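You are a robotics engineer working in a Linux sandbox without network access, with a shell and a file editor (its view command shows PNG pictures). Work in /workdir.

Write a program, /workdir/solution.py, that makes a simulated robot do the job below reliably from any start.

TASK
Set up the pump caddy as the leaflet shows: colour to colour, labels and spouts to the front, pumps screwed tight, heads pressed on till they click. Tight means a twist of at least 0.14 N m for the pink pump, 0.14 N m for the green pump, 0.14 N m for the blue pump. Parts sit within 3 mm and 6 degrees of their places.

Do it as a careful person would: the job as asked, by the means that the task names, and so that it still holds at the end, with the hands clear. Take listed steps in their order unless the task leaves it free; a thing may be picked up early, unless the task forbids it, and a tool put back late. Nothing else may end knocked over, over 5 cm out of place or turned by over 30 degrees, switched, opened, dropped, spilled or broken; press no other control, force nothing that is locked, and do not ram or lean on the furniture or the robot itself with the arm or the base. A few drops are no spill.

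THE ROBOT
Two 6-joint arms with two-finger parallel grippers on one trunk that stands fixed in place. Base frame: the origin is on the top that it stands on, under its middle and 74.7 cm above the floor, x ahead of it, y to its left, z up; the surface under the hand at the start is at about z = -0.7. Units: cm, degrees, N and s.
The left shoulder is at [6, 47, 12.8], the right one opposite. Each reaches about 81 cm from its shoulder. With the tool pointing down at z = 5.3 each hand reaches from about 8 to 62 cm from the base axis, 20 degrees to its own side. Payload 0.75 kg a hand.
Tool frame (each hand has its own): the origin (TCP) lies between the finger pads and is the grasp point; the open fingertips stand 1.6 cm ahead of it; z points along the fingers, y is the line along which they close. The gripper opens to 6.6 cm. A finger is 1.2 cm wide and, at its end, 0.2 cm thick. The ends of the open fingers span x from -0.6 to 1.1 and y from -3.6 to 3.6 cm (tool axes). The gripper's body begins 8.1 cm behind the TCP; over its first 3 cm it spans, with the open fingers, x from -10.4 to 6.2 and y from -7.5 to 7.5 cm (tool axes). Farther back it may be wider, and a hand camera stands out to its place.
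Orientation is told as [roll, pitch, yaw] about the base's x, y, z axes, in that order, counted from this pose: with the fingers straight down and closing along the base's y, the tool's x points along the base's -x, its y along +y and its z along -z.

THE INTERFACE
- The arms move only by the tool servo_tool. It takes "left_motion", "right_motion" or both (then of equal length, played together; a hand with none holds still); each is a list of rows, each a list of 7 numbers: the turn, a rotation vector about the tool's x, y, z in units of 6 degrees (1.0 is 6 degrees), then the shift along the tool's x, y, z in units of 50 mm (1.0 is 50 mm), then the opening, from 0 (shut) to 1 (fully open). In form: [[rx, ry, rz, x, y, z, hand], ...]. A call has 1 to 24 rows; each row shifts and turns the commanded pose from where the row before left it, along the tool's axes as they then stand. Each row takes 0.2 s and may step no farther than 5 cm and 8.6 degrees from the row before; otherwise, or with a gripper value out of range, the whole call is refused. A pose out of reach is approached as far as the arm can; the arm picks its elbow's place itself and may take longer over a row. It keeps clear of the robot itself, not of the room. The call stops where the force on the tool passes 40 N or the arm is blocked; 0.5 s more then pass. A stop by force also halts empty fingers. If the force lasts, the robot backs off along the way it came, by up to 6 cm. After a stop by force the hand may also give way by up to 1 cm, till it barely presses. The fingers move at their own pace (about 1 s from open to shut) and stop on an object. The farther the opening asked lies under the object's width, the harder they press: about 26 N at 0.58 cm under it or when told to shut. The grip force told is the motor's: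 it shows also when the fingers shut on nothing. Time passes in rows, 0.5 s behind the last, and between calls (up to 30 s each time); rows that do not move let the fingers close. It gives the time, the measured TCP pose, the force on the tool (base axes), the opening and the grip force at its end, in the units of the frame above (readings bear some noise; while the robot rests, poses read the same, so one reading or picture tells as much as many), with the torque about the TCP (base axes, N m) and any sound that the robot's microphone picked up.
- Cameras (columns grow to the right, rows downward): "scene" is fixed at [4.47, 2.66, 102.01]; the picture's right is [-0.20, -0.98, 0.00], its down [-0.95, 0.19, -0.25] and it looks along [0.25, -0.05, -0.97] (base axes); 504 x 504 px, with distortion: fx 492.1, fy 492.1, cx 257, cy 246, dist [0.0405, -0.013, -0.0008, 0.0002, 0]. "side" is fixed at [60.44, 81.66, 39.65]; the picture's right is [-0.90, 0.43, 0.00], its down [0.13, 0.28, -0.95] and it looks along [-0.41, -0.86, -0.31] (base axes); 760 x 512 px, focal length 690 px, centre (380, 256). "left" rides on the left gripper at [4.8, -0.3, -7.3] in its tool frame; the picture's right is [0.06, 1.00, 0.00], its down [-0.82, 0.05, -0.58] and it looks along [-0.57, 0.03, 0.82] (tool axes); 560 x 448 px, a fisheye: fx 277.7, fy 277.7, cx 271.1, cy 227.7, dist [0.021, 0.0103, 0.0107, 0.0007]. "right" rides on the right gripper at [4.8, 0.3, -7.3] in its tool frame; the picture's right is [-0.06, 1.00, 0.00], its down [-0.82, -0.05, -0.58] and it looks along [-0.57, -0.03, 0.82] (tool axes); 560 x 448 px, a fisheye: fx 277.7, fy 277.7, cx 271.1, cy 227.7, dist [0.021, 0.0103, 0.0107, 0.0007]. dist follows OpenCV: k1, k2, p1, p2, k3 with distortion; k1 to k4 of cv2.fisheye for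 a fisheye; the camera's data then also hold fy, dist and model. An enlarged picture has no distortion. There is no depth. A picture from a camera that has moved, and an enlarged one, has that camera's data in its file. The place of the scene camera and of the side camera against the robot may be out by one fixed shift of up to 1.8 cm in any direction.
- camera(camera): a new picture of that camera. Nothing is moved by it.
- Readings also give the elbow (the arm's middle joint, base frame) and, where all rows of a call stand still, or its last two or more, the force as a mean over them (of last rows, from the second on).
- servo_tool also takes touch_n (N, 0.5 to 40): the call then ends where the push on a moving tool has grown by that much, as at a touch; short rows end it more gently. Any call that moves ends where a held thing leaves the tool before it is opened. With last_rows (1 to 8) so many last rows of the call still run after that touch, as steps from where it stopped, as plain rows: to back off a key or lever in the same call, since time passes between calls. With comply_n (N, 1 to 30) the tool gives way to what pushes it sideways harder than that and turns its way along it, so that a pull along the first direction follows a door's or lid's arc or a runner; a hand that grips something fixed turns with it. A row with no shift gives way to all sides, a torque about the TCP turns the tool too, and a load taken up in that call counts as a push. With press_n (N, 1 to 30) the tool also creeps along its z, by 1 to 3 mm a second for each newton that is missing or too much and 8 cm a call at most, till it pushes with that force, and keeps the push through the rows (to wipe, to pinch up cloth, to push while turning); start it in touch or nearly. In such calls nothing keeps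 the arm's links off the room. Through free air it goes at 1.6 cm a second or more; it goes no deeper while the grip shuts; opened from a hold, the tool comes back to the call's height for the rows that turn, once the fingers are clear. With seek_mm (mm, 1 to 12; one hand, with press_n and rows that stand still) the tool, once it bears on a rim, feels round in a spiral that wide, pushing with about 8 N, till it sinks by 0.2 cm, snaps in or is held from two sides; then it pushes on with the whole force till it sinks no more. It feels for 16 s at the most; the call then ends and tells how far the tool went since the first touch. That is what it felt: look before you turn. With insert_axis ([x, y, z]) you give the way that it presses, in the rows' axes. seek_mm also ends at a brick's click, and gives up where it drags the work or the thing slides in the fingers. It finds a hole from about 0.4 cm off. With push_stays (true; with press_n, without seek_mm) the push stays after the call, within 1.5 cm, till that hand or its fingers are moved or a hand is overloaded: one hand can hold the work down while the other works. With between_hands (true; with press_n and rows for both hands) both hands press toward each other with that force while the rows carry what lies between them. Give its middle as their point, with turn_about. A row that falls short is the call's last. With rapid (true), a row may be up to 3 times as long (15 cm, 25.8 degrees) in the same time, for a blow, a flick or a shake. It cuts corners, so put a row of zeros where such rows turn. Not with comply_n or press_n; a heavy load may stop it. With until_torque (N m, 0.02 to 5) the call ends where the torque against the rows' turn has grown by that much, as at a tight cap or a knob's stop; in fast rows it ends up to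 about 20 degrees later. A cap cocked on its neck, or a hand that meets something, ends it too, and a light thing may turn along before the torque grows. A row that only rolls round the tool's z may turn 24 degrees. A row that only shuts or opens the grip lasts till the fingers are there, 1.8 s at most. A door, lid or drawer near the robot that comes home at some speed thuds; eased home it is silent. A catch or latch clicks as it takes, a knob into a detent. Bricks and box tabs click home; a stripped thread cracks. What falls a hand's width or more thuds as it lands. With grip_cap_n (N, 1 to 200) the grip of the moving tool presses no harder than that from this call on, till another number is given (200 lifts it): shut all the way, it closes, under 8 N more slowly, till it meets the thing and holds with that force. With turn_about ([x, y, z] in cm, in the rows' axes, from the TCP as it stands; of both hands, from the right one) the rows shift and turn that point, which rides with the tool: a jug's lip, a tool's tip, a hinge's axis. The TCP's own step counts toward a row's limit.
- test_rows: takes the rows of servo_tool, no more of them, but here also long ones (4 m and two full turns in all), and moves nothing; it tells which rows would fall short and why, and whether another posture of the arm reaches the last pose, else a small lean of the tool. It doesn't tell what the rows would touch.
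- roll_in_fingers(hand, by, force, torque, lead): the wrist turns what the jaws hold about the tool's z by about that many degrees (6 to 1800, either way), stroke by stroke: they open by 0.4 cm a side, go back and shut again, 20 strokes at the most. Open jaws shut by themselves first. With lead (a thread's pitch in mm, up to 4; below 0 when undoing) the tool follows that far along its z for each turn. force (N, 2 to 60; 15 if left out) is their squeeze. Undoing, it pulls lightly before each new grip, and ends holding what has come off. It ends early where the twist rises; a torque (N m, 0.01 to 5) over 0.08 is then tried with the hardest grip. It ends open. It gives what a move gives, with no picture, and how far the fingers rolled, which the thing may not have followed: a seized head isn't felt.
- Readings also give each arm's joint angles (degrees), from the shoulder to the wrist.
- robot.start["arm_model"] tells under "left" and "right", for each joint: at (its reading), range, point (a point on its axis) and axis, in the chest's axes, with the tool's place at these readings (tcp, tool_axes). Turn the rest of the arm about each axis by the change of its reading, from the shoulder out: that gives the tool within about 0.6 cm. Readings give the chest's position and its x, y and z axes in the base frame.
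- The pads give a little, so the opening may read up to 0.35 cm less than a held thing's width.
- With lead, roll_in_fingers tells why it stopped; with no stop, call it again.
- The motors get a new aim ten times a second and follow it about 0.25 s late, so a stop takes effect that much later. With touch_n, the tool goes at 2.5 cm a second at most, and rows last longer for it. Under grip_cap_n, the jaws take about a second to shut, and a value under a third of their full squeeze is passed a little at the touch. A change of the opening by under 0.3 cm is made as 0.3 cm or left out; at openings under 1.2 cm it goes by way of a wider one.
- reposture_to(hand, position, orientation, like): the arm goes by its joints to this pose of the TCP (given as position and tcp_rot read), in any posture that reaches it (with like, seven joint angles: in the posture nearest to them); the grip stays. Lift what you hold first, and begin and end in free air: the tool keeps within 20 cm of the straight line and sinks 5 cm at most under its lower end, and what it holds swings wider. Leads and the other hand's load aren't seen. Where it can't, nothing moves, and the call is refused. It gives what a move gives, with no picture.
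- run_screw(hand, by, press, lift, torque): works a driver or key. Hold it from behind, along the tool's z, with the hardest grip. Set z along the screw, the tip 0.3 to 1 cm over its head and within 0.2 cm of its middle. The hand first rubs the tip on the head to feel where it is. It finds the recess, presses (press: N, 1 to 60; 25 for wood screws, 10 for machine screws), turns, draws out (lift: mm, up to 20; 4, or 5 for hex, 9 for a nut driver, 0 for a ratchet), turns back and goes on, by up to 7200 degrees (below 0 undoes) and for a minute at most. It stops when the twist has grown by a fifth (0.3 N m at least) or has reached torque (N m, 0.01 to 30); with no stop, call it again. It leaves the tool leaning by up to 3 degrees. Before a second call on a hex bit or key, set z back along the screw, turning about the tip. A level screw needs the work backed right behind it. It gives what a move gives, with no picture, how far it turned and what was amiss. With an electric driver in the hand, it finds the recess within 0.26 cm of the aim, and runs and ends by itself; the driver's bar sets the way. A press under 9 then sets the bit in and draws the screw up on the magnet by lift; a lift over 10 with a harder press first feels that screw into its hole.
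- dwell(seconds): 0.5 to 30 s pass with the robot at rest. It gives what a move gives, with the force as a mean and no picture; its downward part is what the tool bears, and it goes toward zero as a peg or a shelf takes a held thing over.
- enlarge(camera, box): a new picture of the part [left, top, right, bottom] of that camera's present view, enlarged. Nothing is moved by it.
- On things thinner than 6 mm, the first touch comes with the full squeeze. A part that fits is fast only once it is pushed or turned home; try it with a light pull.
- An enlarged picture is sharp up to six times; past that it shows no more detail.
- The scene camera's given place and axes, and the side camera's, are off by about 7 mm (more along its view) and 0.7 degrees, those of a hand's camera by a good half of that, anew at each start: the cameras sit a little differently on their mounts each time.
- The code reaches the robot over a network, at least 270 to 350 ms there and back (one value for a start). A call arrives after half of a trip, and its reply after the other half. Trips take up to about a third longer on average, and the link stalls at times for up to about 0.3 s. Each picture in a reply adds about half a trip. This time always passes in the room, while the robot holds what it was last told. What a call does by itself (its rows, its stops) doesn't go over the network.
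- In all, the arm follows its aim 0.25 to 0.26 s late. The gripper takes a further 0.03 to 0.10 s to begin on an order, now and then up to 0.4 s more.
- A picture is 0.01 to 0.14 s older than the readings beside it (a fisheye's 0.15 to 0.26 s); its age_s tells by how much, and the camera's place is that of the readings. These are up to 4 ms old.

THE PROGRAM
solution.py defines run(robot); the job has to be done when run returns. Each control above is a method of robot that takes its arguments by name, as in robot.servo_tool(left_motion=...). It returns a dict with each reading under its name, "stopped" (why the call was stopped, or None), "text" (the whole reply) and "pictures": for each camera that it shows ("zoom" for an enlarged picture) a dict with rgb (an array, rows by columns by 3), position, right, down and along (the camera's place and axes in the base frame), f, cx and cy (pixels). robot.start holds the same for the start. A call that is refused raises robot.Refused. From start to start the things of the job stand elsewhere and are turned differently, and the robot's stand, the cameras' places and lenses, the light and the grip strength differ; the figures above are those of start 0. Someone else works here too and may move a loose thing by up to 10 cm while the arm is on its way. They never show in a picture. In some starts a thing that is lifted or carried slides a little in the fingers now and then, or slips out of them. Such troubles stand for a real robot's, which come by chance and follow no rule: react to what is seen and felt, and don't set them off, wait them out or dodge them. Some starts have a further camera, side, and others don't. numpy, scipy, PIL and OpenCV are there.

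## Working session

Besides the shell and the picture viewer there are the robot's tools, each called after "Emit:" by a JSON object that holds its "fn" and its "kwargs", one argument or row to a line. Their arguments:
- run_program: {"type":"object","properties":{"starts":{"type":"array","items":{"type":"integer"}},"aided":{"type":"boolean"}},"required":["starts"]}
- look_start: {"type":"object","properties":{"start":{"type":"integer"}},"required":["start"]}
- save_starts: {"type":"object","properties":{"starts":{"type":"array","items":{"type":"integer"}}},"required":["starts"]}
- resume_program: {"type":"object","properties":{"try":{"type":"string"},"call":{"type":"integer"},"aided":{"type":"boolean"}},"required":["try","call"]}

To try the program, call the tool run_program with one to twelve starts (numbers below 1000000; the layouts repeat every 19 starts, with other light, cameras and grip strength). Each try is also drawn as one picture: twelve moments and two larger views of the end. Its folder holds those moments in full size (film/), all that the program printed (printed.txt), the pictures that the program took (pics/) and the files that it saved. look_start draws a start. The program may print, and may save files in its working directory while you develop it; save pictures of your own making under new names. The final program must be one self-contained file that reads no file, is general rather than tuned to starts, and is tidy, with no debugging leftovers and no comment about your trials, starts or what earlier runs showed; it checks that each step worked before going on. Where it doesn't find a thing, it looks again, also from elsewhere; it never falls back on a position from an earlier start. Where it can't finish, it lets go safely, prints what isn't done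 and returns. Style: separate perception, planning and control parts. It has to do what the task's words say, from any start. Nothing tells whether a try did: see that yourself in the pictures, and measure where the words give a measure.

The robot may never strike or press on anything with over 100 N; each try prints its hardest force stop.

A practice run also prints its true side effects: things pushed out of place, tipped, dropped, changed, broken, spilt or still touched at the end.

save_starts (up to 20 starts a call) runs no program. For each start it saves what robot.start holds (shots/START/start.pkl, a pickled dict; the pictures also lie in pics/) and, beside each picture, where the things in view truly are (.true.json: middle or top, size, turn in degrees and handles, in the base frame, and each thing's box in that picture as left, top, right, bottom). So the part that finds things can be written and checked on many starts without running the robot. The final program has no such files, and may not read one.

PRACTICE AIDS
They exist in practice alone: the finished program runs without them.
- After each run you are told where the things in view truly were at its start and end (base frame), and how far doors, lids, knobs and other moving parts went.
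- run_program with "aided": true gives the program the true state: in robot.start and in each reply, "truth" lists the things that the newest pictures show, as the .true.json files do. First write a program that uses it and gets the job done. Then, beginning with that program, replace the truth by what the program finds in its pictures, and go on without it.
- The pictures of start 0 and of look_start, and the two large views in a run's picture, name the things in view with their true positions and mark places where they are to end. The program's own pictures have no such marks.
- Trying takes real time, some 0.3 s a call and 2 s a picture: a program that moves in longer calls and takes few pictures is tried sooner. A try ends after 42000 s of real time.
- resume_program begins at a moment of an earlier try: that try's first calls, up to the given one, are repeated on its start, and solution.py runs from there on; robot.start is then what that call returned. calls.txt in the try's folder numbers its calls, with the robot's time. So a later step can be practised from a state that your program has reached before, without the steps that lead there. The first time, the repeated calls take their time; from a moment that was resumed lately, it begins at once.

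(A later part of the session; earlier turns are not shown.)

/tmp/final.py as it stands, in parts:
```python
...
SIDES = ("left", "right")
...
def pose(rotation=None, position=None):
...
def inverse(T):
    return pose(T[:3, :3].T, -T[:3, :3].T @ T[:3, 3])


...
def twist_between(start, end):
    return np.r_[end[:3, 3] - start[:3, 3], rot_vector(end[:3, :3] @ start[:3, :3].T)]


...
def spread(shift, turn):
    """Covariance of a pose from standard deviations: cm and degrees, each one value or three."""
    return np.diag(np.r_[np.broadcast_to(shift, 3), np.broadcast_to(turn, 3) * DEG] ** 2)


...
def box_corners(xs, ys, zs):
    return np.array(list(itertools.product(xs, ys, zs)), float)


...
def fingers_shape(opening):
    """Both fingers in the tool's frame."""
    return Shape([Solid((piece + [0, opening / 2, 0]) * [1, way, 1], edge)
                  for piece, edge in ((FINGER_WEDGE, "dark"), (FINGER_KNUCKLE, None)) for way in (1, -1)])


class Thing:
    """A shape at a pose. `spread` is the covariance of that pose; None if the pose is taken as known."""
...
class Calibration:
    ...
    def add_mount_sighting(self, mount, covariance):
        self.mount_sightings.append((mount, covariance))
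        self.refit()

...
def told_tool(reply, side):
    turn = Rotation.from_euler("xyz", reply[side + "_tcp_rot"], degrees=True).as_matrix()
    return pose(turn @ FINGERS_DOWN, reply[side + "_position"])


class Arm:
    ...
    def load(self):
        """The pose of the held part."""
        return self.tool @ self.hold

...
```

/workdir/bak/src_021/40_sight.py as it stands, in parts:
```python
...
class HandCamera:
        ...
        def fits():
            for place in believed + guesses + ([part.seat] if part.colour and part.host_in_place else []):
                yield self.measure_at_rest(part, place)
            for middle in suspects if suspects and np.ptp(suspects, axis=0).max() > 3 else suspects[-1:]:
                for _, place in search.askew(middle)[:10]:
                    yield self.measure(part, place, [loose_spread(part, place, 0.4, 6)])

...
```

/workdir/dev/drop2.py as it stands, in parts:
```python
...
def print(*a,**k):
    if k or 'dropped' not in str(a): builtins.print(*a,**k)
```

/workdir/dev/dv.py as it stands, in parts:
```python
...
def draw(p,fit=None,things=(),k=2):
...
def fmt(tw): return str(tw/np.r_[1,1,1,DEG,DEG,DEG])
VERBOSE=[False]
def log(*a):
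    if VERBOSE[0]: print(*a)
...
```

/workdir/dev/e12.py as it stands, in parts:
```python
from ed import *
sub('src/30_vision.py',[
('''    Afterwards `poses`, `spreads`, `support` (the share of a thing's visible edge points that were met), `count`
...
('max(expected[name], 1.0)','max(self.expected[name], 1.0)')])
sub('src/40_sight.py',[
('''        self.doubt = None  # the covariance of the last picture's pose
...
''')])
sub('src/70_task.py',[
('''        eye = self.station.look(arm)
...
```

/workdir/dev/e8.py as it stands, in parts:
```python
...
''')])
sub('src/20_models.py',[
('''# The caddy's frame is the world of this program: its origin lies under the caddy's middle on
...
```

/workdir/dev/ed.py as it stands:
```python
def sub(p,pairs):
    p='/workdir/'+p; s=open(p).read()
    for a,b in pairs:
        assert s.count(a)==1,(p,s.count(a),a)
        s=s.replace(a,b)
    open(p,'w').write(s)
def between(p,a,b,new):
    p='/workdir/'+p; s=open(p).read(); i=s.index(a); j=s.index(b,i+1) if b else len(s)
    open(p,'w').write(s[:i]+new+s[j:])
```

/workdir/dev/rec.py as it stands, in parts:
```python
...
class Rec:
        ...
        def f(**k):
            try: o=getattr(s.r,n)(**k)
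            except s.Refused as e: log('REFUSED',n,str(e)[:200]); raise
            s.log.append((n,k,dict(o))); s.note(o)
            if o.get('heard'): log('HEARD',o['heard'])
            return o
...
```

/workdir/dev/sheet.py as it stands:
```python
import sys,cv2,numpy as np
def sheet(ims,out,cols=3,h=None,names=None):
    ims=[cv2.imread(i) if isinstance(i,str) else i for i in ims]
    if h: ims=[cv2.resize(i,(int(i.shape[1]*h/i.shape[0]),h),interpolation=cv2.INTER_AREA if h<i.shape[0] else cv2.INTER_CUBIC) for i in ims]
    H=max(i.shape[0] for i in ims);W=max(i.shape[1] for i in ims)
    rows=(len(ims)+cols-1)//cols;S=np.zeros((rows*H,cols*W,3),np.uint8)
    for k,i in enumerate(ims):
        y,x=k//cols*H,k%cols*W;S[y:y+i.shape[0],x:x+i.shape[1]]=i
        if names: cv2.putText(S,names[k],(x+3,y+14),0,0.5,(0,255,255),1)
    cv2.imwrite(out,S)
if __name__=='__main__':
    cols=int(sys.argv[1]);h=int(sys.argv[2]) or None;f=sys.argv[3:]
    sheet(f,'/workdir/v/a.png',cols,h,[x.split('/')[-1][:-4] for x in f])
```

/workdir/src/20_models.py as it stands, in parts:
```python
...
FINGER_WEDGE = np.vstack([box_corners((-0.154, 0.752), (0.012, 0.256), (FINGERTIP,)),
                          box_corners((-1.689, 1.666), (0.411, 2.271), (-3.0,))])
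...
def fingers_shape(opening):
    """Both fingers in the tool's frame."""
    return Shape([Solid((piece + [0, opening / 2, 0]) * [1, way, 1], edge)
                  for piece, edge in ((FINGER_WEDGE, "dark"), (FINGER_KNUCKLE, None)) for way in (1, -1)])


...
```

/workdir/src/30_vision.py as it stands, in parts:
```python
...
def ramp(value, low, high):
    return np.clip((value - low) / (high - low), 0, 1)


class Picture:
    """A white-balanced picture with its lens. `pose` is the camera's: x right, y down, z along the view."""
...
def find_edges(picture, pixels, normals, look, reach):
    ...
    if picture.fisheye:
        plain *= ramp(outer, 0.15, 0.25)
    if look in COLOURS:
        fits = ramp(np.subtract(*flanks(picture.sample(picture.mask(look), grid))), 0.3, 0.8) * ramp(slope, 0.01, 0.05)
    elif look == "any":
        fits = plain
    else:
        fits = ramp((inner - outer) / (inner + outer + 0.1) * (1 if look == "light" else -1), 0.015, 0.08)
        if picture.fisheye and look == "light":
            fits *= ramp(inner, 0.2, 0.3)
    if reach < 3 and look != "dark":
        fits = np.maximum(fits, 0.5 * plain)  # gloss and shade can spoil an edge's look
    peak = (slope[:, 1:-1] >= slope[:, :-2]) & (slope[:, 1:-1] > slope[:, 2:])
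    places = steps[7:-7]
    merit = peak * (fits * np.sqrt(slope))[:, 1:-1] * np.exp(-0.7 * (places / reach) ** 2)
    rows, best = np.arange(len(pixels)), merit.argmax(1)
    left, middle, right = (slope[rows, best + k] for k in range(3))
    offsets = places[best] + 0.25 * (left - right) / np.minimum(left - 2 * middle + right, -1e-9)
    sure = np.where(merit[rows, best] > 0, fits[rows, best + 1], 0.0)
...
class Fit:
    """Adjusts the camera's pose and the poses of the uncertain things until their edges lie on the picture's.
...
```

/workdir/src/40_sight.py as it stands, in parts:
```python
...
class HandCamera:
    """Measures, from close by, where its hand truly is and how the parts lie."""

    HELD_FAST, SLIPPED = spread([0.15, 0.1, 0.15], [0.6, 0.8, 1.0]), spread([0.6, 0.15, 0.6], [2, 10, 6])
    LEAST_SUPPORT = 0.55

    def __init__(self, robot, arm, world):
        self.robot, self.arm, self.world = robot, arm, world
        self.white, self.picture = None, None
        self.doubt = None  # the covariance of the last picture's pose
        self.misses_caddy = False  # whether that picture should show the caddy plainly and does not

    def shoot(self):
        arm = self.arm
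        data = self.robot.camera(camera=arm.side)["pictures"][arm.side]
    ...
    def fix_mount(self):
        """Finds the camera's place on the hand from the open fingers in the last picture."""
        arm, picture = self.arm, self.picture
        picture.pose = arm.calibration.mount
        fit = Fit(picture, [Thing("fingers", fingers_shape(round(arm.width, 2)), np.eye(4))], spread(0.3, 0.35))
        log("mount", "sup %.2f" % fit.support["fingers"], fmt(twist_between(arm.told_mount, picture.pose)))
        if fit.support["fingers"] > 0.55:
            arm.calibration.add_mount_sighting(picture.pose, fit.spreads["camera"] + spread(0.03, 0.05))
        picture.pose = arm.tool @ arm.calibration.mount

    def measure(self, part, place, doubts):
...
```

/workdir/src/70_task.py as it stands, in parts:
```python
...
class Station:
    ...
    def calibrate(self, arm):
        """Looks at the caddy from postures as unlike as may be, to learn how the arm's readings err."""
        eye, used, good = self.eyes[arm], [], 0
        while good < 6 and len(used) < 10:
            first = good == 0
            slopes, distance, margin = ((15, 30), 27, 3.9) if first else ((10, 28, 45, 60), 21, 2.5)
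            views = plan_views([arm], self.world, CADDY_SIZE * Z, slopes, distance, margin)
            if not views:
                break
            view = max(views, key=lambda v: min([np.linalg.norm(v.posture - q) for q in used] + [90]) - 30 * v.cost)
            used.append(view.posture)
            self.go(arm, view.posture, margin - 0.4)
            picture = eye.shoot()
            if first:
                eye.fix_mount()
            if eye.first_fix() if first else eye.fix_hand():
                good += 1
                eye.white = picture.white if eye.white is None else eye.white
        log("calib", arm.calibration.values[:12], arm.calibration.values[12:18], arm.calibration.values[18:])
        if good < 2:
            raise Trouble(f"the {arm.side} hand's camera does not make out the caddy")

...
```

```bash
cd /workdir && cp -r src bak/src_027 && cat > dev/e13.py <<'E'
from ed import *
sub('src/40_sight.py',[('''        arm, picture = self.arm, self.picture
        picture.pose = arm.calibration.mount
        fit = Fit(picture, [Thing("fingers", fingers_shape(round(arm.width, 2)), np.eye(4))], spread(0.3, 0.35))
        log("mount", "sup %.2f" % fit.support["fingers"], fmt(twist_between(arm.told_mount, picture.pose)))
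        if fit.support["fingers"] > 0.55:
            arm.calibration.add_mount_sighting(picture.pose, fit.spreads["camera"] + spread(0.03, 0.05))
        picture.pose = arm.tool @ arm.calibration.mount
''','''        arm, picture, fits = self.arm, self.picture, []
        fingers = Thing("fingers", fingers_shape(round(arm.width, 2)), np.eye(4))
        for offset in self.MOUNT_GUESSES:
            picture.pose = arm.told_mount @ pose(position=offset)
            fit = Fit(picture, [fingers], spread(0.3, 0.35))
            fits.append((fit.support["fingers"], picture.pose, fit.spreads["camera"]))
            if fit.support["fingers"] > 0.88:
                break
        support, mount, covariance = max(fits, key=lambda found: found[0])
        log("mount", "sup %.2f" % support, len(fits), fmt(twist_between(arm.told_mount, mount)))
        if support > 0.75:
            arm.calibration.add_mount_sighting(mount, covariance + spread(0.03, 0.05))
        picture.pose = arm.tool @ arm.calibration.mount
'''),
('''    LEAST_SUPPORT = 0.55

    def __init__(self, robot, arm, world):''','''    MOUNT_GUESSES = sorted(box_corners((0, -0.6, 0.6), (0, -0.6, 0.6), (0, -0.8, 0.8, -1.6, 1.6)), key=np.linalg.norm)
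    LEAST_SUPPORT = 0.55

    def __init__(self, robot, arm, world):''')])
sub('src/70_task.py',[('''            if first:
                eye.fix_mount()''','''            if not arm.calibration.mount_sightings:
                eye.fix_mount()''')])
E
cd dev && python3 e13.py && cat > t42.py <<'E'
from dv import *
import types,os
VERBOSE[0]=False
res=[]
for d in sorted(glob.glob('/workdir/runs/02[1-7]_start*'))+sorted(glob.glob('/workdir/runs/017_start*')):
    if not os.path.exists(d+'/log00.pkl'): continue
    L=pickle.load(open(d+'/log00.pkl','rb'))
    if os.path.exists(d+'/log01.pkl') and len(L)<50: L+=pickle.load(open(d+'/log01.pkl','rb'))
    for side in SIDES:
        calls=[i for i,l in enumerate(L) if l[0]=='camera' and l[1]['camera']==side][:1]
        if not calls: continue
        told=inverse(told_tool(L[0][2],side))@Picture(L[0][2]['pictures'][side]).told
        p=Picture(L[calls[0]][2]['pictures'][side]); fs=[]; t=time.time()
        for off in HandCamera.MOUNT_GUESSES:
            p.pose=told@pose(position=off); fit=Fit(p,[Thing("fingers",fingers_shape(6.6),np.eye(4))],spread(0.3,0.35)); fs.append((fit.support['fingers'],p.pose))
        first=next((f for f in fs if f[0]>0.88),max(fs,key=lambda f:f[0])); best=max(fs,key=lambda f:f[0])
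        wrong=max([f[0] for f in fs if np.linalg.norm((f[1]-best[1])[:3,3])>0.15],default=0)
        res.append((inverse(told)@best[1])[:3,3])
        diff=np.linalg.norm((first[1]-best[1])[:3,3]); old=np.linalg.norm((fs[0][1]-best[1])[:3,3])
        if old>0.08 or diff>0.05 or wrong>0.8 or best[0]<0.86: print(d[14:],side,'old %.2f (off %.2f) first %.2f (off %.2f) best %.2f wrong %.2f nok %d t %.1f'%(fs[0][0],old,first[0],diff,best[0],wrong,sum(np.linalg.norm((f[1]-best[1])[:3,3])<0.1 for f in fs),time.time()-t),res[-1],flush=True)
res=np.array(res); print(len(res),res.mean(0),res.std(0),res.min(0),res.max(0))
E
timeout 570 python3 t42.py
```

```text
021_start103 left old 0.91 (off 1.07) first 0.91 (off 1.07) best 0.92 wrong 0.91 nok 6 t 0.9 [ 0.06 -0.26  1.05]
021_start103 right old 0.93 (off 0.01) first 0.93 (off 0.01) best 0.94 wrong 0.91 nok 13 t 0.9 [ 0.54  0.39  0.19]
021_start106 left old 0.93 (off 0.01) first 0.93 (off 0.01) best 0.94 wrong 0.86 nok 16 t 0.9 [-0.24 -0.41 -0.05]
021_start106 right old 0.97 (off 0.01) first 0.97 (off 0.01) best 0.98 wrong 0.91 nok 19 t 0.8 [ 0.42  0.10 -0.65]
021_start108 left old 0.88 (off 1.16) first 0.89 (off 1.16) best 0.93 wrong 0.89 nok 7 t 0.9 [ 0.21  0.12  0.99]
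021_start108 right old 0.94 (off 0.02) first 0.94 (off 0.02) best 0.97 wrong 0.91 nok 22 t 0.9 [-0.02  0.12  0.05]
021_start112 left old 0.97 (off 0.01) first 0.97 (off 0.01) best 0.97 wrong 0.91 nok 18 t 0.8 [-0.09  0.26 -0.36]
021_start112 right old 0.95 (off 0.01) first 0.95 (off 0.01) best 0.97 wrong 0.92 nok 17 t 0.9 [-0.12  0.12 -0.16]
021_start113 left old 0.96 (off 0.02) first 0.96 (off 0.02) best 0.97 wrong 0.91 nok 13 t 0.8 [-0.53  0.30 -0.86]
021_start113 right old 0.87 (off 1.22) first 0.90 (off 0.00) best 0.90 wrong 0.87 nok 1 t 0.8 [ 0.34 -0.24  1.85]
021_start95 left old 0.92 (off 0.00) first 0.92 (off 0.00) best 0.92 wrong 0.91 nok 18 t 0.9 [-0.11  0.12 -0.19]
021_start95 right old 0.95 (off 0.02) first 0.95 (off 0.02) best 0.98 wrong 0.91 nok 19 t 0.9 [ 0.07  0.18 -0.09]
021_start96 left old 0.97 (off 0.00) first 0.97 (off 0.00) best 0.97 wrong 0.92 nok 19 t 0.8 [-0.26 -0.13 -0.66]
021_start96 right old 0.91 (off 0.00) first 0.91 (off 0.00) best 0.92 wrong 0.91 nok 20 t 0.9 [ 0.21  0.23  0.07]
021_start97 left old 0.98 (off 0.00) first 0.98 (off 0.00) best 0.98 wrong 0.91 nok 21 t 0.8 [-0.13 -0.04 -0.65]
021_start97 right old 0.96 (off 0.02) first 0.96 (off 0.02) best 0.98 wrong 0.92 nok 13 t 0.8 [ 0.16  0.50 -0.87]
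022_start190 left old 0.90 (off 1.23) first 0.90 (off 1.23) best 0.93 wrong 0.91 nok 2 t 0.9 [ 0.49  0.03  1.46]
022_start190 right old 0.97 (off 0.00) first 0.97 (off 0.00) best 0.97 wrong 0.90 nok 21 t 0.8 [ 0.05 -0.34 -0.37]
022_start191 left old 0.91 (off 0.00) first 0.91 (off 0.00) best 0.92 wrong 0.91 nok 13 t 0.9 [-0.13  0.37 -0.16]
022_start191 right old 0.89 (off 0.01) first 0.89 (off 0.01) best 0.91 wrong 0.91 nok 18 t 0.9 [-0.12  0.33 -0.03]
022_start193 left old 0.95 (off 0.01) first 0.95 (off 0.01) best 0.97 wrong 0.89 nok 15 t 0.9 [-0.05  0.41 -1.12]
022_start193 right old 0.96 (off 0.01) first 0.96 (off 0.01) best 0.98 wrong 0.91 nok 19 t 0.8 [-0.16 -0.06 -0.22]
022_start194 left old 0.93 (off 0.01) first 0.93 (off 0.01) best 0.94 wrong 0.91 nok 17 t 0.9 [ 0.32  0.18 -0.38]
022_start194 right old 0.91 (off 0.02) first 0.91 (off 0.02) best 0.92 wrong 0.92 nok 21 t 0.9 [-0.03 -0.05  0.11]
022_start195 left old 0.92 (off 0.02) first 0.92 (off 0.02) best 0.94 wrong 0.93 nok 14 t 0.9 [ 0.30  0.25 -0.23]
022_start195 right old 0.92 (off 0.00) first 0.92 (off 0.00) best 0.93 wrong 0.91 nok 18 t 0.8 [-0.18  0.16  0.11]
022_start196 left old 0.94 (off 0.01) first 0.94 (off 0.01) best 0.96 wrong 0.91 nok 22 t 0.9 [-0.32  0.06 -0.62]
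022_start196 right old 0.95 (off 0.01) first 0.95 (off 0.01) best 0.97 wrong 0.91 nok 20 t 0.9 [-0.12 -0.14 -0.55]
022_start198 left old 0.96 (off 0.01) first 0.96 (off 0.01) best 0.96 wrong 0.91 nok 16 t 0.9 [-0.25  0.36 -0.90]
022_start198 right old 0.90 (off 0.01) first 0.90 (off 0.01) best 0.92 wrong 0.92 nok 21 t 0.9 [-0.07 -0.08  0.04]
022_start199 left old 0.95 (off 0.01) first 0.95 (off 0.01) best 0.96 wrong 0.91 nok 18 t 0.9 [-0.19  0.19 -0.55]
022_start199 right old 0.89 (off 1.26) first 0.89 (off 1.26) best 0.92 wrong 0.91 nok 3 t 0.9 [ 0.44 -0.20  1.03]
022_start204 left old 0.52 (off 0.69) first 0.91 (off 0.00) best 0.91 wrong 0.88 nok 5 t 0.9 [ 0.10  0.31  1.38]
022_start204 right old 0.90 (off 1.23) first 0.90 (off 1.23) best 0.94 wrong 0.92 nok 3 t 0.9 [-0.60  0.02  1.15]
022_start207 left old 0.92 (off 0.01) first 0.92 (off 0.01) best 0.93 wrong 0.91 nok 16 t 0.9 [-0.56  0.32 -0.16]
022_start207 right old 0.89 (off 0.01) first 0.89 (off 0.01) best 0.90 wrong 0.90 nok 17 t 0.9 [ 0.07  0.40  0.02]
022_start208 left old 0.96 (off 0.00) first 0.96 (off 0.00) best 0.96 wrong 0.91 nok 13 t 0.9 [-0.41  0.48 -0.75]
022_start208 right old 0.89 (off 1.23) first 0.89 (off 1.23) best 0.92 wrong 0.90 nok 1 t 0.9 [-0.62  0.00  1.50]
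023_start192 left old 0.91 (off 0.01) first 0.91 (off 0.01) best 0.95 wrong 0.91 nok 16 t 0.9 [ 0.11  0.33 -0.26]
023_start192 right old 0.92 (off 0.00) first 0.92 (off 0.00) best 0.92 wrong 0.91 nok 14 t 0.9 [ 0.15  0.46 -0.25]
023_start193 left old 0.97 (off 0.05) first 0.97 (off 0.05) best 0.98 wrong 0.89 nok 16 t 0.9 [-0.08  0.39 -1.08]
023_start193 right old 0.93 (off 0.02) first 0.93 (off 0.02) best 0.97 wrong 0.91 nok 19 t 0.9 [-0.16 -0.06 -0.22]
023_start197 left old 0.97 (off 0.00) first 0.97 (off 0.00) best 0.97 wrong 0.87 nok 18 t 0.9 [ 0.01 -0.03 -0.95]
023_start197 right old 0.94 (off 0.02) first 0.94 (off 0.02) best 0.96 wrong 0.91 nok 17 t 0.9 [-0.12  0.34 -0.14]
023_start200 left old 0.96 (off 0.00) first 0.96 (off 0.00) best 0.96 wrong 0.91 nok 17 t 0.9 [-0.33  0.42 -0.82]
023_start200 right old 0.93 (off 0.02) first 0.93 (off 0.02) best 0.94 wrong 0.91 nok 17 t 0.9 [ 0.30  0.05 -0.17]
023_start201 left old 0.97 (off 0.03) first 0.97 (off 0.03) best 0.98 wrong 0.90 nok 17 t 0.9 [-0.27  0.51 -1.19]
023_start201 right old 0.98 (off 0.01) first 0.98 (off 0.01) best 0.99 wrong 0.91 nok 17 t 0.9 [-0.09  0.43 -0.98]
023_start202 left old 0.95 (off 0.00) first 0.95 (off 0.00) best 0.95 wrong 0.90 nok 13 t 0.8 [-0.23  0.52 -0.84]
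023_start202 right old 0.93 (off 0.02) first 0.93 (off 0.02) best 0.94 wrong 0.90 nok 18 t 0.9 [ 0.05  0.27 -0.10]
023_start203 left old 0.93 (off 0.04) first 0.93 (off 0.04) best 0.95 wrong 0.90 nok 17 t 0.9 [ 0.34 -0.01  0.18]
023_start203 right old 0.98 (off 0.00) first 0.98 (off 0.00) best 0.98 wrong 0.90 nok 25 t 0.9 [-0.02  0.08 -0.20]
023_start205 left old 0.96 (off 0.01) first 0.96 (off 0.01) best 0.96 wrong 0.92 nok 20 t 0.9 [-0.13  0.18 -0.79]
023_start205 right old 0.97 (off 0.01) first 0.97 (off 0.01) best 0.97 wrong 0.91 nok 20 t 0.9 [ 0.08  0.30 -0.52]
023_start206 left old 0.94 (off 0.01) first 0.94 (off 0.01) best 0.97 wrong 0.92 nok 24 t 0.9 [-0.06 -0.15 -0.11]
023_start207 left old 0.92 (off 0.01) first 0.92 (off 0.01) best 0.93 wrong 0.92 nok 16 t 0.9 [-0.56  0.32 -0.16]
023_start207 right old 0.89 (off 1.17) first 0.89 (off 1.17) best 0.92 wrong 0.90 nok 3 t 0.9 [-0.37  0.08  1.05]
023_start209 left old 0.92 (off 0.01) first 0.92 (off 0.01) best 0.94 wrong 0.91 nok 15 t 0.8 [-0.20 -0.31 -0.02]
023_start209 right old 0.89 (off 1.33) first 0.89 (off 1.33) best 0.90 wrong 0.90 nok 2 t 0.8 [ 0.58  0.21  1.30]
023_start210 left old 0.93 (off 0.01) first 0.93 (off 0.01) best 0.95 wrong 0.90 nok 17 t 0.9 [-0.16  0.34 -0.41]
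023_start210 right old 0.99 (off 0.00) first 0.99 (off 0.00) best 0.99 wrong 0.91 nok 21 t 0.9 [ 0.05 -0.02 -1.26]
024_start192 left old 0.89 (off 0.01) first 0.89 (off 0.01) best 0.94 wrong 0.91 nok 16 t 0.9 [ 0.11  0.33 -0.26]
024_start192 right old 0.91 (off 0.01) first 0.91 (off 0.01) best 0.92 wrong 0.91 nok 14 t 0.9 [ 0.15  0.46 -0.23]
024_start201 left old 0.97 (off 0.03) first 0.97 (off 0.03) best 0.98 wrong 0.90 nok 18 t 0.9 [-0.27  0.51 -1.19]
024_start201 right old 0.98 (off 0.01) first 0.98 (off 0.01) best 0.99 wrong 0.90 nok 17 t 0.9 [-0.09  0.43 -0.97]
024_start211 left old 0.89 (off 0.02) first 0.89 (off 0.02) best 0.93 wrong 0.92 nok 17 t 0.9 [-0.06  0.51 -0.09]
024_start211 right old 0.94 (off 0.00) first 0.94 (off 0.00) best 0.94 wrong 0.91 nok 9 t 0.9 [ 0.12  0.66 -0.40]
024_start213 left old 0.89 (off 1.18) first 0.89 (off 1.18) best 0.91 wrong 0.89 nok 2 t 0.9 [ 0.33  0.12  1.56]
024_start213 right old 0.93 (off 0.01) first 0.93 (off 0.01) best 0.95 wrong 0.89 nok 20 t 0.9 [ 0.12 -0.05 -0.38]
024_start214 left old 0.97 (off 0.02) first 0.97 (off 0.02) best 0.97 wrong 0.92 nok 19 t 0.9 [-0.14  0.14 -0.28]
024_start214 right old 0.93 (off 0.01) first 0.93 (off 0.01) best 0.94 wrong 0.91 nok 16 t 0.9 [ 0.52  0.25  0.17]
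024_start215 left old 0.93 (off 0.01) first 0.93 (off 0.01) best 0.96 wrong 0.92 nok 16 t 0.9 [ 0.28 -0.23 -0.36]
024_start215 right old 0.91 (off 0.01) first 0.91 (off 0.01) best 0.92 wrong 0.90 nok 15 t 0.9 [ 0.04  0.65  0.12]
024_start217 left old 0.91 (off 0.02) first 0.91 (off 0.02) best 0.92 wrong 0.92 nok 11 t 1.0 [-0.78  0.35 -0.56]
024_start217 right old 0.89 (off 0.03) first 0.89 (off 0.03) best 0.92 wrong 0.92 nok 17 t 1.0 [ 0.35  0.17  0.40]
024_start218 left old 0.95 (off 0.01) first 0.95 (off 0.01) best 0.96 wrong 0.91 nok 14 t 0.9 [ 0.06  0.41 -1.18]
024_start218 right old 0.92 (off 0.01) first 0.92 (off 0.01) best 0.95 wrong 0.91 nok 17 t 0.9 [-0.10  0.38 -0.28]
024_start220 left old 0.98 (off 0.00) first 0.98 (off 0.00) best 0.98 wrong 0.92 nok 20 t 0.9 [-0.36  0.01 -1.29]
024_start220 right old 0.98 (off 0.00) first 0.98 (off 0.00) best 0.98 wrong 0.91 nok 19 t 0.9 [ 0.31  0.09 -0.41]
024_start223 left old 0.92 (off 0.02) first 0.92 (off 0.02) best 0.93 wrong 0.91 nok 11 t 0.9 [-0.11  0.66 -0.68]
024_start223 right old 0.92 (off 0.00) first 0.92 (off 0.00) best 0.92 wrong 0.92 nok 18 t 0.9 [ 0.23  0.00  0.03]
024_start226 left old 0.98 (off 0.00) first 0.98 (off 0.00) best 0.98 wrong 0.91 nok 16 t 0.9 [-0.12  0.62 -0.94]
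024_start226 right old 0.95 (off 0.01) first 0.95 (off 0.01) best 0.97 wrong 0.91 nok 21 t 0.9 [-0.11  0.03 -0.54]
024_start227 left old 0.85 (off 1.13) first 0.91 (off 0.00) best 0.91 wrong 0.87 nok 2 t 0.9 [ 0.21 -0.31  1.62]
024_start227 right old 0.89 (off 0.01) first 0.89 (off 0.01) best 0.92 wrong 0.90 nok 17 t 0.9 [ 0.13  0.45 -0.23]
026_start382 left old 0.89 (off 1.12) first 0.89 (off 1.12) best 0.91 wrong 0.90 nok 3 t 0.9 [ 0.17  0.08  1.13]
026_start382 right old 0.91 (off 1.18) first 0.91 (off 1.18) best 0.93 wrong 0.91 nok 2 t 0.9 [-0.38  0.05  1.67]
026_start384 left old 0.96 (off 0.02) first 0.96 (off 0.02) best 0.98 wrong 0.92 nok 24 t 0.9 [ 0.01 -0.04 -0.84]
026_start384 right old 0.91 (off 0.00) first 0.91 (off 0.00) best 0.91 wrong 0.89 nok 10 t 0.9 [-0.20  0.78  0.01]
026_start385 left old 0.92 (off 0.01) first 0.92 (off 0.01) best 0.93 wrong 0.80 nok 15 t 0.9 [ 0.28  0.09  0.48]
026_start385 right old 0.53 (off 2.16) first 0.89 (off 1.13) best 0.92 wrong 0.90 nok 2 t 0.9 [-0.18  0.09  2.10]
026_start392 left old 0.87 (off 1.14) first 0.89 (off 1.13) best 0.91 wrong 0.89 nok 4 t 0.9 [ 0.27 -0.10  1.51]
026_start392 right old 0.89 (off 1.12) first 0.89 (off 1.12) best 0.92 wrong 0.91 nok 4 t 0.9 [-0.22 -0.27  1.14]
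026_start393 left old 0.97 (off 0.00) first 0.97 (off 0.00) best 0.97 wrong 0.89 nok 14 t 0.9 [-0.48  0.10 -0.51]
026_start393 right old 0.86 (off 0.01) first 0.87 (off 0.00) best 0.87 wrong 0.84 nok 13 t 0.8 [-0.46  0.07 -0.06]
026_start394 left old 0.97 (off 0.00) first 0.97 (off 0.00) best 0.97 wrong 0.95 nok 17 t 0.8 [-0.16  0.31 -0.80]
026_start394 right old 0.89 (off 1.07) first 0.89 (off 1.07) best 0.92 wrong 0.91 nok 3 t 0.8 [-0.13 -0.46  1.28]
026_start395 left old 0.93 (off 0.01) first 0.93 (off 0.01) best 0.94 wrong 0.92 nok 17 t 0.8 [ 0.20  0.28  0.03]
026_start395 right old 0.97 (off 0.01) first 0.97 (off 0.01) best 0.97 wrong 0.89 nok 18 t 0.8 [ 0.08  0.23 -0.50]
026_start396 left old 0.97 (off 0.00) first 0.97 (off 0.00) best 0.97 wrong 0.91 nok 16 t 0.8 [-0.11  0.36 -1.44]
026_start396 right old 0.93 (off 0.01) first 0.93 (off 0.01) best 0.94 wrong 0.92 nok 19 t 0.8 [-0.17 -0.12  0.03]
026_start397 left old 0.96 (off 0.01) first 0.96 (off 0.01) best 0.97 wrong 0.90 nok 20 t 0.8 [-0.02  0.22 -0.60]
026_start397 right old 0.94 (off 0.00) first 0.94 (off 0.00) best 0.95 wrong 0.90 nok 17 t 0.9 [ 0.33 -0.05  0.02]
026_start398 left old 0.88 (off 1.11) first 0.88 (off 1.11) best 0.90 wrong 0.89 nok 7 t 0.9 [ 0.00  0.43  0.67]
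026_start398 right old 0.92 (off 0.01) first 0.92 (off 0.01) best 0.93 wrong 0.92 nok 17 t 0.8 [-0.15  0.18 -0.30]
026_start399 left old 0.95 (off 0.03) first 0.95 (off 0.03) best 0.95 wrong 0.92 nok 19 t 0.8 [ 0.28  0.22 -0.67]
026_start399 right old 0.97 (off 0.00) first 0.97 (off 0.00) best 0.97 wrong 0.91 nok 21 t 0.8 [ 0.17 -0.02 -0.80]
026_start400 left old 0.97 (off 0.02) first 0.97 (off 0.02) best 0.98 wrong 0.94 nok 17 t 0.8 [ 0.01 -0.13 -1.44]
026_start400 right old 0.97 (off 0.01) first 0.97 (off 0.01) best 0.98 wrong 0.91 nok 15 t 0.8 [ 0.02  0.41 -0.07]
027_start401 left old 0.95 (off 0.00) first 0.95 (off 0.00) best 0.95 wrong 0.92 nok 15 t 0.8 [-0.19  0.38 -1.37]
027_start401 right old 0.89 (off 1.12) first 0.89 (off 1.12) best 0.91 wrong 0.90 nok 6 t 0.8 [-0.27 -0.24  0.95]
027_start402 left old 0.93 (off 0.03) first 0.93 (off 0.03) best 0.94 wrong 0.93 nok 14 t 0.8 [ 0.46  0.01 -0.51]
027_start402 right old 0.95 (off 0.01) first 0.95 (off 0.01) best 0.97 wrong 0.92 nok 21 t 0.8 [-0.07 -0.01 -0.53]
027_start403 left old 0.91 (off 0.02) first 0.91 (off 0.02) best 0.93 wrong 0.91 nok 14 t 0.8 [-0.12  0.75 -0.17]
027_start403 right old 0.93 (off 0.02) first 0.93 (off 0.02) best 0.96 wrong 0.89 nok 16 t 0.8 [ 0.35 -0.03 -0.24]
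027_start404 left old 0.90 (off 0.02) first 0.90 (off 0.02) best 0.93 wrong 0.92 nok 23 t 0.8 [ 0.02  0.16 -0.18]
027_start404 right old 0.91 (off 0.00) first 0.91 (off 0.00) best 0.94 wrong 0.92 nok 17 t 0.8 [-0.17  0.05  0.18]
027_start405 left old 0.99 (off 0.00) first 0.99 (off 0.00) best 0.99 wrong 0.90 nok 16 t 0.9 [-0.03  0.14 -1.33]
027_start405 right old 0.92 (off 0.00) first 0.92 (off 0.00) best 0.92 wrong 0.91 nok 15 t 0.9 [-0.08  0.38 -0.17]
027_start407 left old 0.91 (off 0.01) first 0.91 (off 0.01) best 0.92 wrong 0.91 nok 15 t 0.8 [-0.30  0.23 -0.32]
027_start407 right old 0.94 (off 0.01) first 0.94 (off 0.01) best 0.97 wrong 0.90 nok 21 t 0.8 [ 0.20 -0.15 -0.49]
027_start409 left old 0.92 (off 0.00) first 0.92 (off 0.00) best 0.92 wrong 0.91 nok 12 t 0.8 [-0.48  0.43 -0.10]
027_start409 right old 0.96 (off 0.01) first 0.96 (off 0.01) best 0.98 wrong 0.91 nok 13 t 0.8 [ 0.04  0.57 -1.38]
027_start411 left old 0.90 (off 1.22) first 0.90 (off 1.22) best 0.92 wrong 0.90 nok 5 t 0.8 [ 0.46  0.28  0.61]
027_start411 right old 0.95 (off 0.02) first 0.95 (off 0.02) best 0.97 wrong 0.92 nok 17 t 0.8 [ 0.03  0.38 -0.74]
027_start412 left old 0.97 (off 0.03) first 0.97 (off 0.03) best 0.99 wrong 0.89 nok 22 t 0.8 [-0.06  0.08 -0.31]
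027_start412 right old 0.97 (off 0.02) first 0.97 (off 0.02) best 0.98 wrong 0.90 nok 19 t 0.8 [ 0.24 -0.09 -1.33]
027_start413 left old 0.91 (off 0.02) first 0.91 (off 0.02) best 0.92 wrong 0.91 nok 16 t 0.8 [-0.22  0.25  0.15]
027_start413 right old 0.69 (off 1.85) first 0.91 (off 1.22) best 0.91 wrong 0.91 nok 2 t 0.8 [ 0.17  0.05  1.91]
027_start416 left old 0.94 (off 0.01) first 0.94 (off 0.01) best 0.94 wrong 0.93 nok 20 t 0.8 [-0.10  0.13  0.05]
027_start416 right old 0.95 (off 0.00) first 0.95 (off 0.00) best 0.95 wrong 0.90 nok 21 t 0.8 [-0.06  0.06 -0.28]
027_start417 left old 0.92 (off 0.01) first 0.92 (off 0.01) best 0.93 wrong 0.89 nok 19 t 0.8 [-0.02 -0.27 -0.60]
027_start417 right old 0.96 (off 0.02) first 0.96 (off 0.02) best 0.97 wrong 0.92 nok 21 t 0.8 [-0.06  0.09 -0.63]
017_start39 left old 0.96 (off 0.01) first 0.96 (off 0.01) best 0.98 wrong 0.91 nok 15 t 0.8 [ 0.32 -0.27 -0.32]
017_start39 right old 0.92 (off 0.00) first 0.92 (off 0.00) best 0.92 wrong 0.91 nok 21 t 0.8 [-0.11  0.26 -0.19]
017_start41 left old 0.96 (off 0.01) first 0.96 (off 0.01) best 0.97 wrong 0.89 nok 21 t 0.8 [-0.04  0.17 -0.81]
017_start41 right old 0.97 (off 0.02) first 0.97 (off 0.02) best 0.98 wrong 0.90 nok 17 t 0.8 [ 0.10 -0.00 -1.45]
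017_start42 left old 0.97 (off 0.00) first 0.97 (off 0.00) best 0.97 wrong 0.92 nok 18 t 0.8 [-0.04  0.09 -0.62]
017_start42 right old 0.89 (off 0.02) first 0.89 (off 0.02) best 0.96 wrong 0.89 nok 24 t 0.8 [-0.01  0.24 -0.19]
017_start43 left old 0.90 (off 1.15) first 0.90 (off 1.15) best 0.93 wrong 0.91 nok 2 t 0.8 [ 0.24 -0.20  1.60]
017_start43 right old 0.91 (off 0.02) first 0.91 (off 0.02) best 0.92 wrong 0.91 nok 19 t 0.8 [ 0.02  0.23  0.38]
017_start44 left old 0.95 (off 0.01) first 0.95 (off 0.01) best 0.97 wrong 0.92 nok 18 t 0.8 [ 0.00  0.32 -0.46]
017_start44 right old 0.89 (off 1.14) first 0.89 (off 1.14) best 0.94 wrong 0.91 nok 2 t 0.8 [-0.25  0.08  1.58]
017_start45 left old 0.97 (off 0.00) first 0.97 (off 0.00) best 0.97 wrong 0.92 nok 20 t 0.8 [-0.06 -0.06 -0.89]
017_start45 right old 0.93 (off 0.00) first 0.93 (off 0.00) best 0.93 wrong 0.92 nok 16 t 0.8 [-0.43  0.16 -0.25]
017_start47 left old 0.89 (off 0.00) first 0.89 (off 0.00) best 0.90 wrong 0.90 nok 11 t 0.9 [ 0.13  0.50  0.42]
017_start47 right old 0.94 (off 0.01) first 0.94 (off 0.01) best 0.97 wrong 0.91 nok 23 t 0.8 [ 0.17 -0.16 -0.09]
017_start48 left old 0.97 (off 0.00) first 0.97 (off 0.00) best 0.97 wrong 0.88 nok 17 t 0.9 [-0.40 -0.23 -0.36]
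017_start48 right old 0.97 (off 0.00) first 0.97 (off 0.00) best 0.97 wrong 0.89 nok 22 t 0.8 [ 0.21  0.11 -0.68]
017_start50 left old 0.91 (off 0.01) first 0.91 (off 0.01) best 0.93 wrong 0.92 nok 11 t 0.9 [ 0.11  0.33 -0.49]
017_start50 right old 0.92 (off 0.02) first 0.92 (off 0.02) best 0.93 wrong 0.89 nok 17 t 0.9 [ 0.14 -0.31  0.37]
017_start52 left old 0.68 (off 0.54) first 0.88 (off 0.00) best 0.88 wrong 0.86 nok 10 t 0.9 [ 0.32  0.47  0.75]
017_start52 right old 0.97 (off 0.00) first 0.97 (off 0.00) best 0.97 wrong 0.91 nok 22 t 0.8 [ 0.03  0.14 -0.57]
017_start53 left old 0.86 (off 1.14) first 0.91 (off 0.00) best 0.91 wrong 0.86 nok 2 t 0.8 [ 0.28 -0.15  1.47]
017_start54 left old 0.94 (off 0.01) first 0.94 (off 0.01) best 0.98 wrong 0.85 nok 17 t 0.9 [ 0.29 -0.25  0.02]
017_start54 right old 0.94 (off 0.03) first 0.94 (off 0.03) best 0.96 wrong 0.88 nok 15 t 0.8 [ 0.52 -0.08 -0.51]
158 [-0.01  0.14 -0.12] [ 0.26  0.26  0.78] [-0.78 -0.53 -1.45] [ 0.58  0.78  2.10]
```

```bash
cd /workdir/dev; cat > t43.py <<'E'
from dv import *
import os
D=[]
for d in sorted(glob.glob('/workdir/runs/02[1-7]_start*'))+sorted(glob.glob('/workdir/runs/017_start*')):
    if not os.path.exists(d+'/log00.pkl'): continue
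    L=pickle.load(open(d+'/log00.pkl','rb'))
    if os.path.exists(d+'/log01.pkl') and len(L)<60: L+=pickle.load(open(d+'/log01.pkl','rb'))
    for side in SIDES:
        calls=[i for i,l in enumerate(L) if l[0]=='camera' and l[1]['camera']==side][:3]
        if calls: D.append((d[14:],side,inverse(told_tool(L[0][2],side))@Picture(L[0][2]['pictures'][side]).told,[L[c][2]['pictures'][side] for c in calls]))
pickle.dump(D,open('mounts.pkl','wb'))
ims=[]
for name,side,told,pics in D:
    if (name,side) not in (('027_start413','right'),('022_start208','right')): continue
    p=Picture(pics[0]); seen=[]
    for off in HandCamera.MOUNT_GUESSES:
        p.pose=told@pose(position=off); fit=Fit(p,[Thing("fingers",fingers_shape(6.6),np.eye(4))],spread(0.3,0.35))
        if fit.support['fingers']>0.87 and all(np.linalg.norm(p.pose[:3,3]-s)>0.5 for s in seen) and len(seen)<2:
            seen.append(p.pose[:3,3]); ims.append(draw(p,fit)); print(name,fit.support['fingers'],(inverse(told)@p.pose)[:3,3])
sheet(ims,'/workdir/v/a.png',2,640)
E
python3 t43.py
```

```text
022_start208 0.8914728682170543 [-0.20  0.33  0.40]
022_start208 0.8918918918918919 [ 0.24 -0.05  1.48]
027_start413 0.9051094890510949 [-0.28  0.45  0.85]
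027_start413 0.9139072847682119 [ 0.17  0.05  1.91]
```

View /workdir/v/a.png

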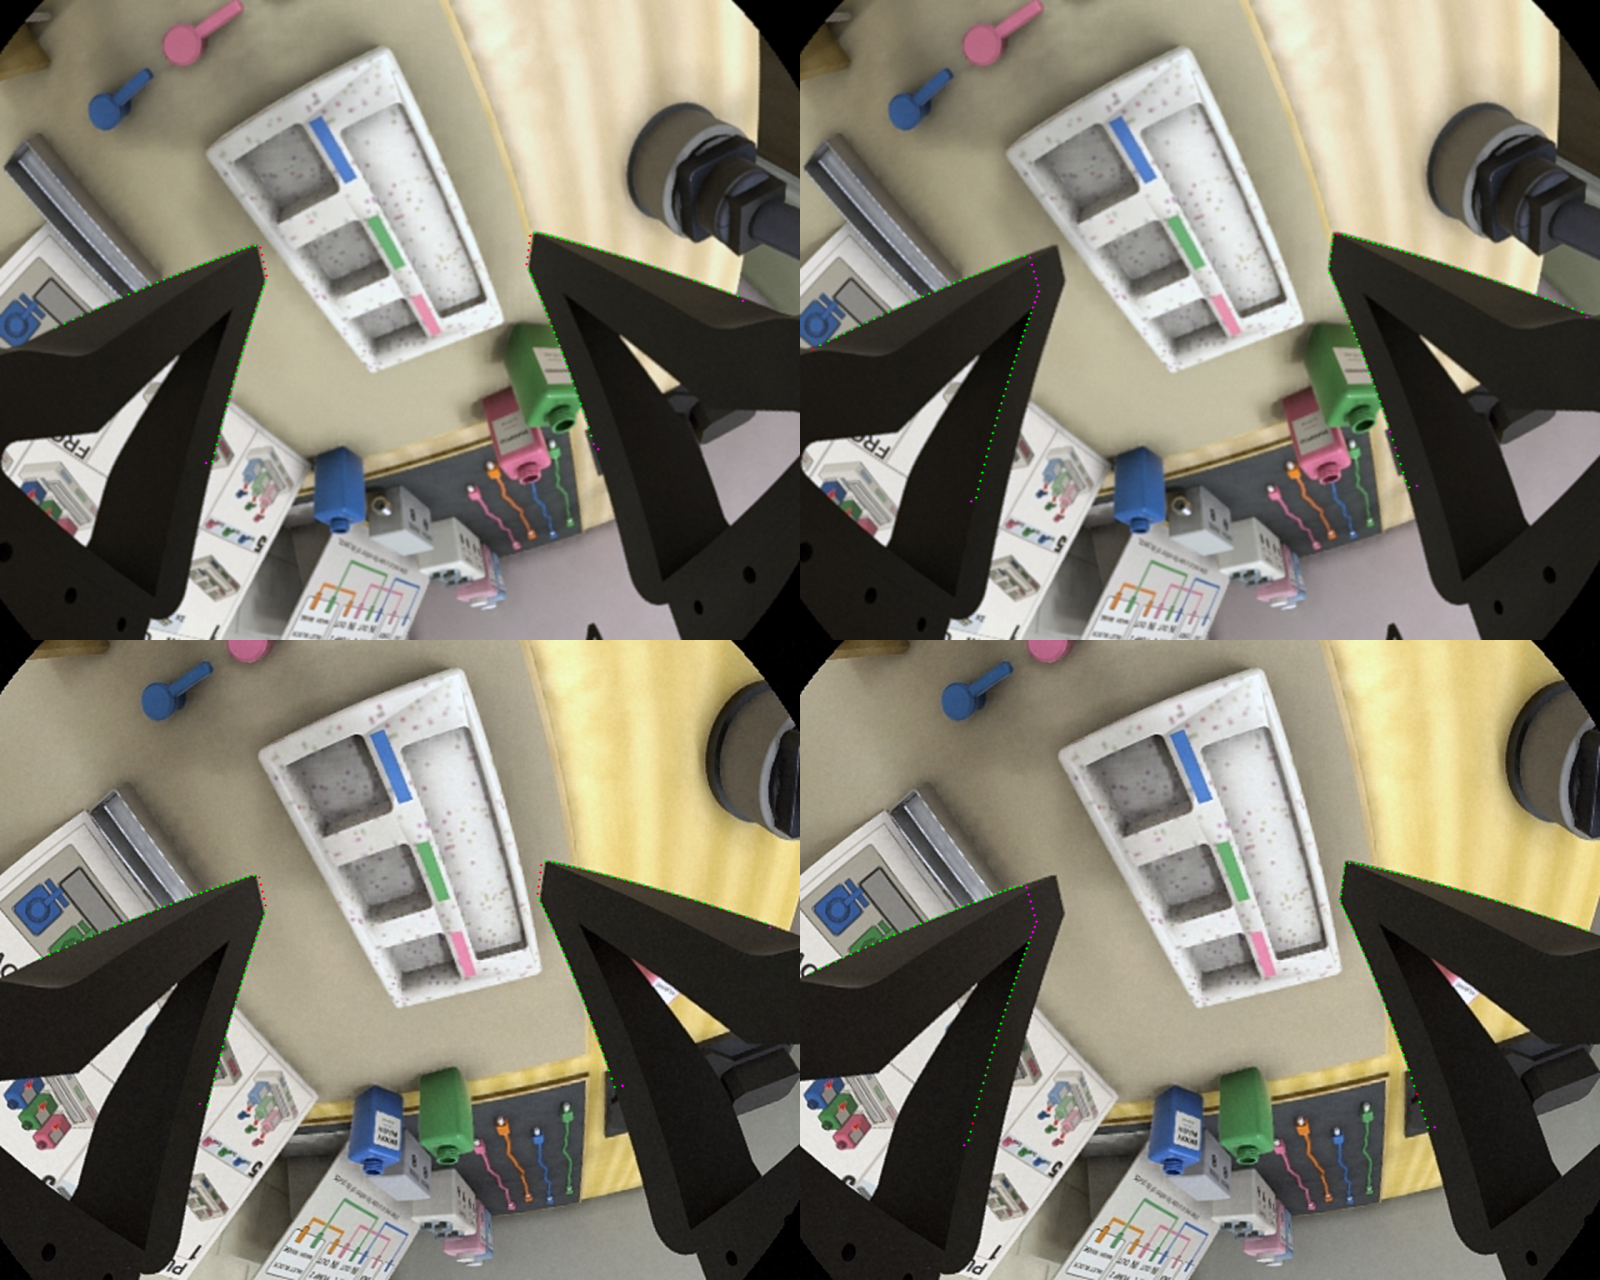

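```bash
cd /workdir/dev && cat > e14.py <<'E'
from ed import *
sub('src/30_vision.py',[('''        if picture.fisheye and look == "light":
            fits *= ramp(inner, 0.2, 0.3)
    if reach < 3 and look != "dark":''','''        if picture.fisheye and look != "dark":  # the lighter side is no part of the black hand
            fits *= ramp(np.maximum(inner, outer), 0.2, 0.3)
    if reach < 3 and look not in ("dark", "black"):''')])
sub('src/20_models.py',[('(FINGER_WEDGE, "dark")','(FINGER_WEDGE, "black")')])
E
python3 e14.py; cat > t42.py <<'E'
from dv import *
D=pickle.load(open('mounts.pkl','rb')); R=[]
for name,side,told,pics in D:
    p=Picture(pics[0]); fs=[]
    for off in HandCamera.MOUNT_GUESSES:
        p.pose=told@pose(position=off); fit=Fit(p,[Thing("fingers",fingers_shape(6.6),np.eye(4))],spread(0.3,0.35)); fs.append((fit.support['fingers'],p.pose))
    best=max(fs,key=lambda f:f[0]); off=np.array([np.linalg.norm((f[1]-best[1])[:3,3]) for f in fs]); sup=np.array([f[0] for f in fs])
    R.append(np.r_[best[0],max(sup[off>0.15],default=0),off[0],(off<0.1).sum(),(inverse(told)@best[1])[:3,3],told[:3,3]*[1,1 if side=='left' else -1,1]])
R=np.array(R); print('best wrong off0 nok xyz told')
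for q in (0,2,10,50,90,98,100): print(q,np.percentile(R,q,axis=0))
print(R.mean(0),R.std(0)); print([(D[k][:2],R[k,:3]) for k in np.argsort(R[:,0]-R[:,1])[:5]], (R[:,2]>.15).sum())
E
python3 t42.py
```

```text
best wrong off0 nok xyz told
0 [ 0.85  0.64  0.00 11.00 -0.78 -0.53 -1.47  4.60 -0.32 -7.30]
2 [ 0.87  0.70  0.00 13.14 -0.51 -0.31 -1.38  4.65 -0.30 -7.29]
10 [ 0.90  0.72  0.00 16.00 -0.32 -0.13 -0.95  4.72 -0.29 -7.27]
50 [ 0.94  0.73  0.01 21.00 -0.05  0.18 -0.23  4.76 -0.24 -7.20]
90 [ 0.98  0.80  0.02 25.30  0.29  0.50  0.38  4.81 -0.19 -7.17]
98 [ 0.98  0.85  0.08 27.00  0.45  0.66  0.74  4.81 -0.18 -7.06]
100 [ 0.98  0.89  0.72 28.00  0.53  0.78  1.12  4.88 -0.17 -6.97]
[ 0.94  0.75  0.02 20.82 -0.03  0.20 -0.29  4.76 -0.24 -7.21] [ 0.03  0.04  0.08  3.77  0.23  0.25  0.52  0.04  0.04  0.06]
[(('022_start207', 'right'), array([ 0.90,  0.84,  0.01])), (('022_start204', 'right'), array([ 0.91,  0.84,  0.02])), (('026_start384', 'left'), array([ 0.97,  0.89,  0.02])), (('026_start382', 'left'), array([ 0.91,  0.81,  0.00])), (('021_start108', 'left'), array([ 0.87,  0.77,  0.01]))] 2
```

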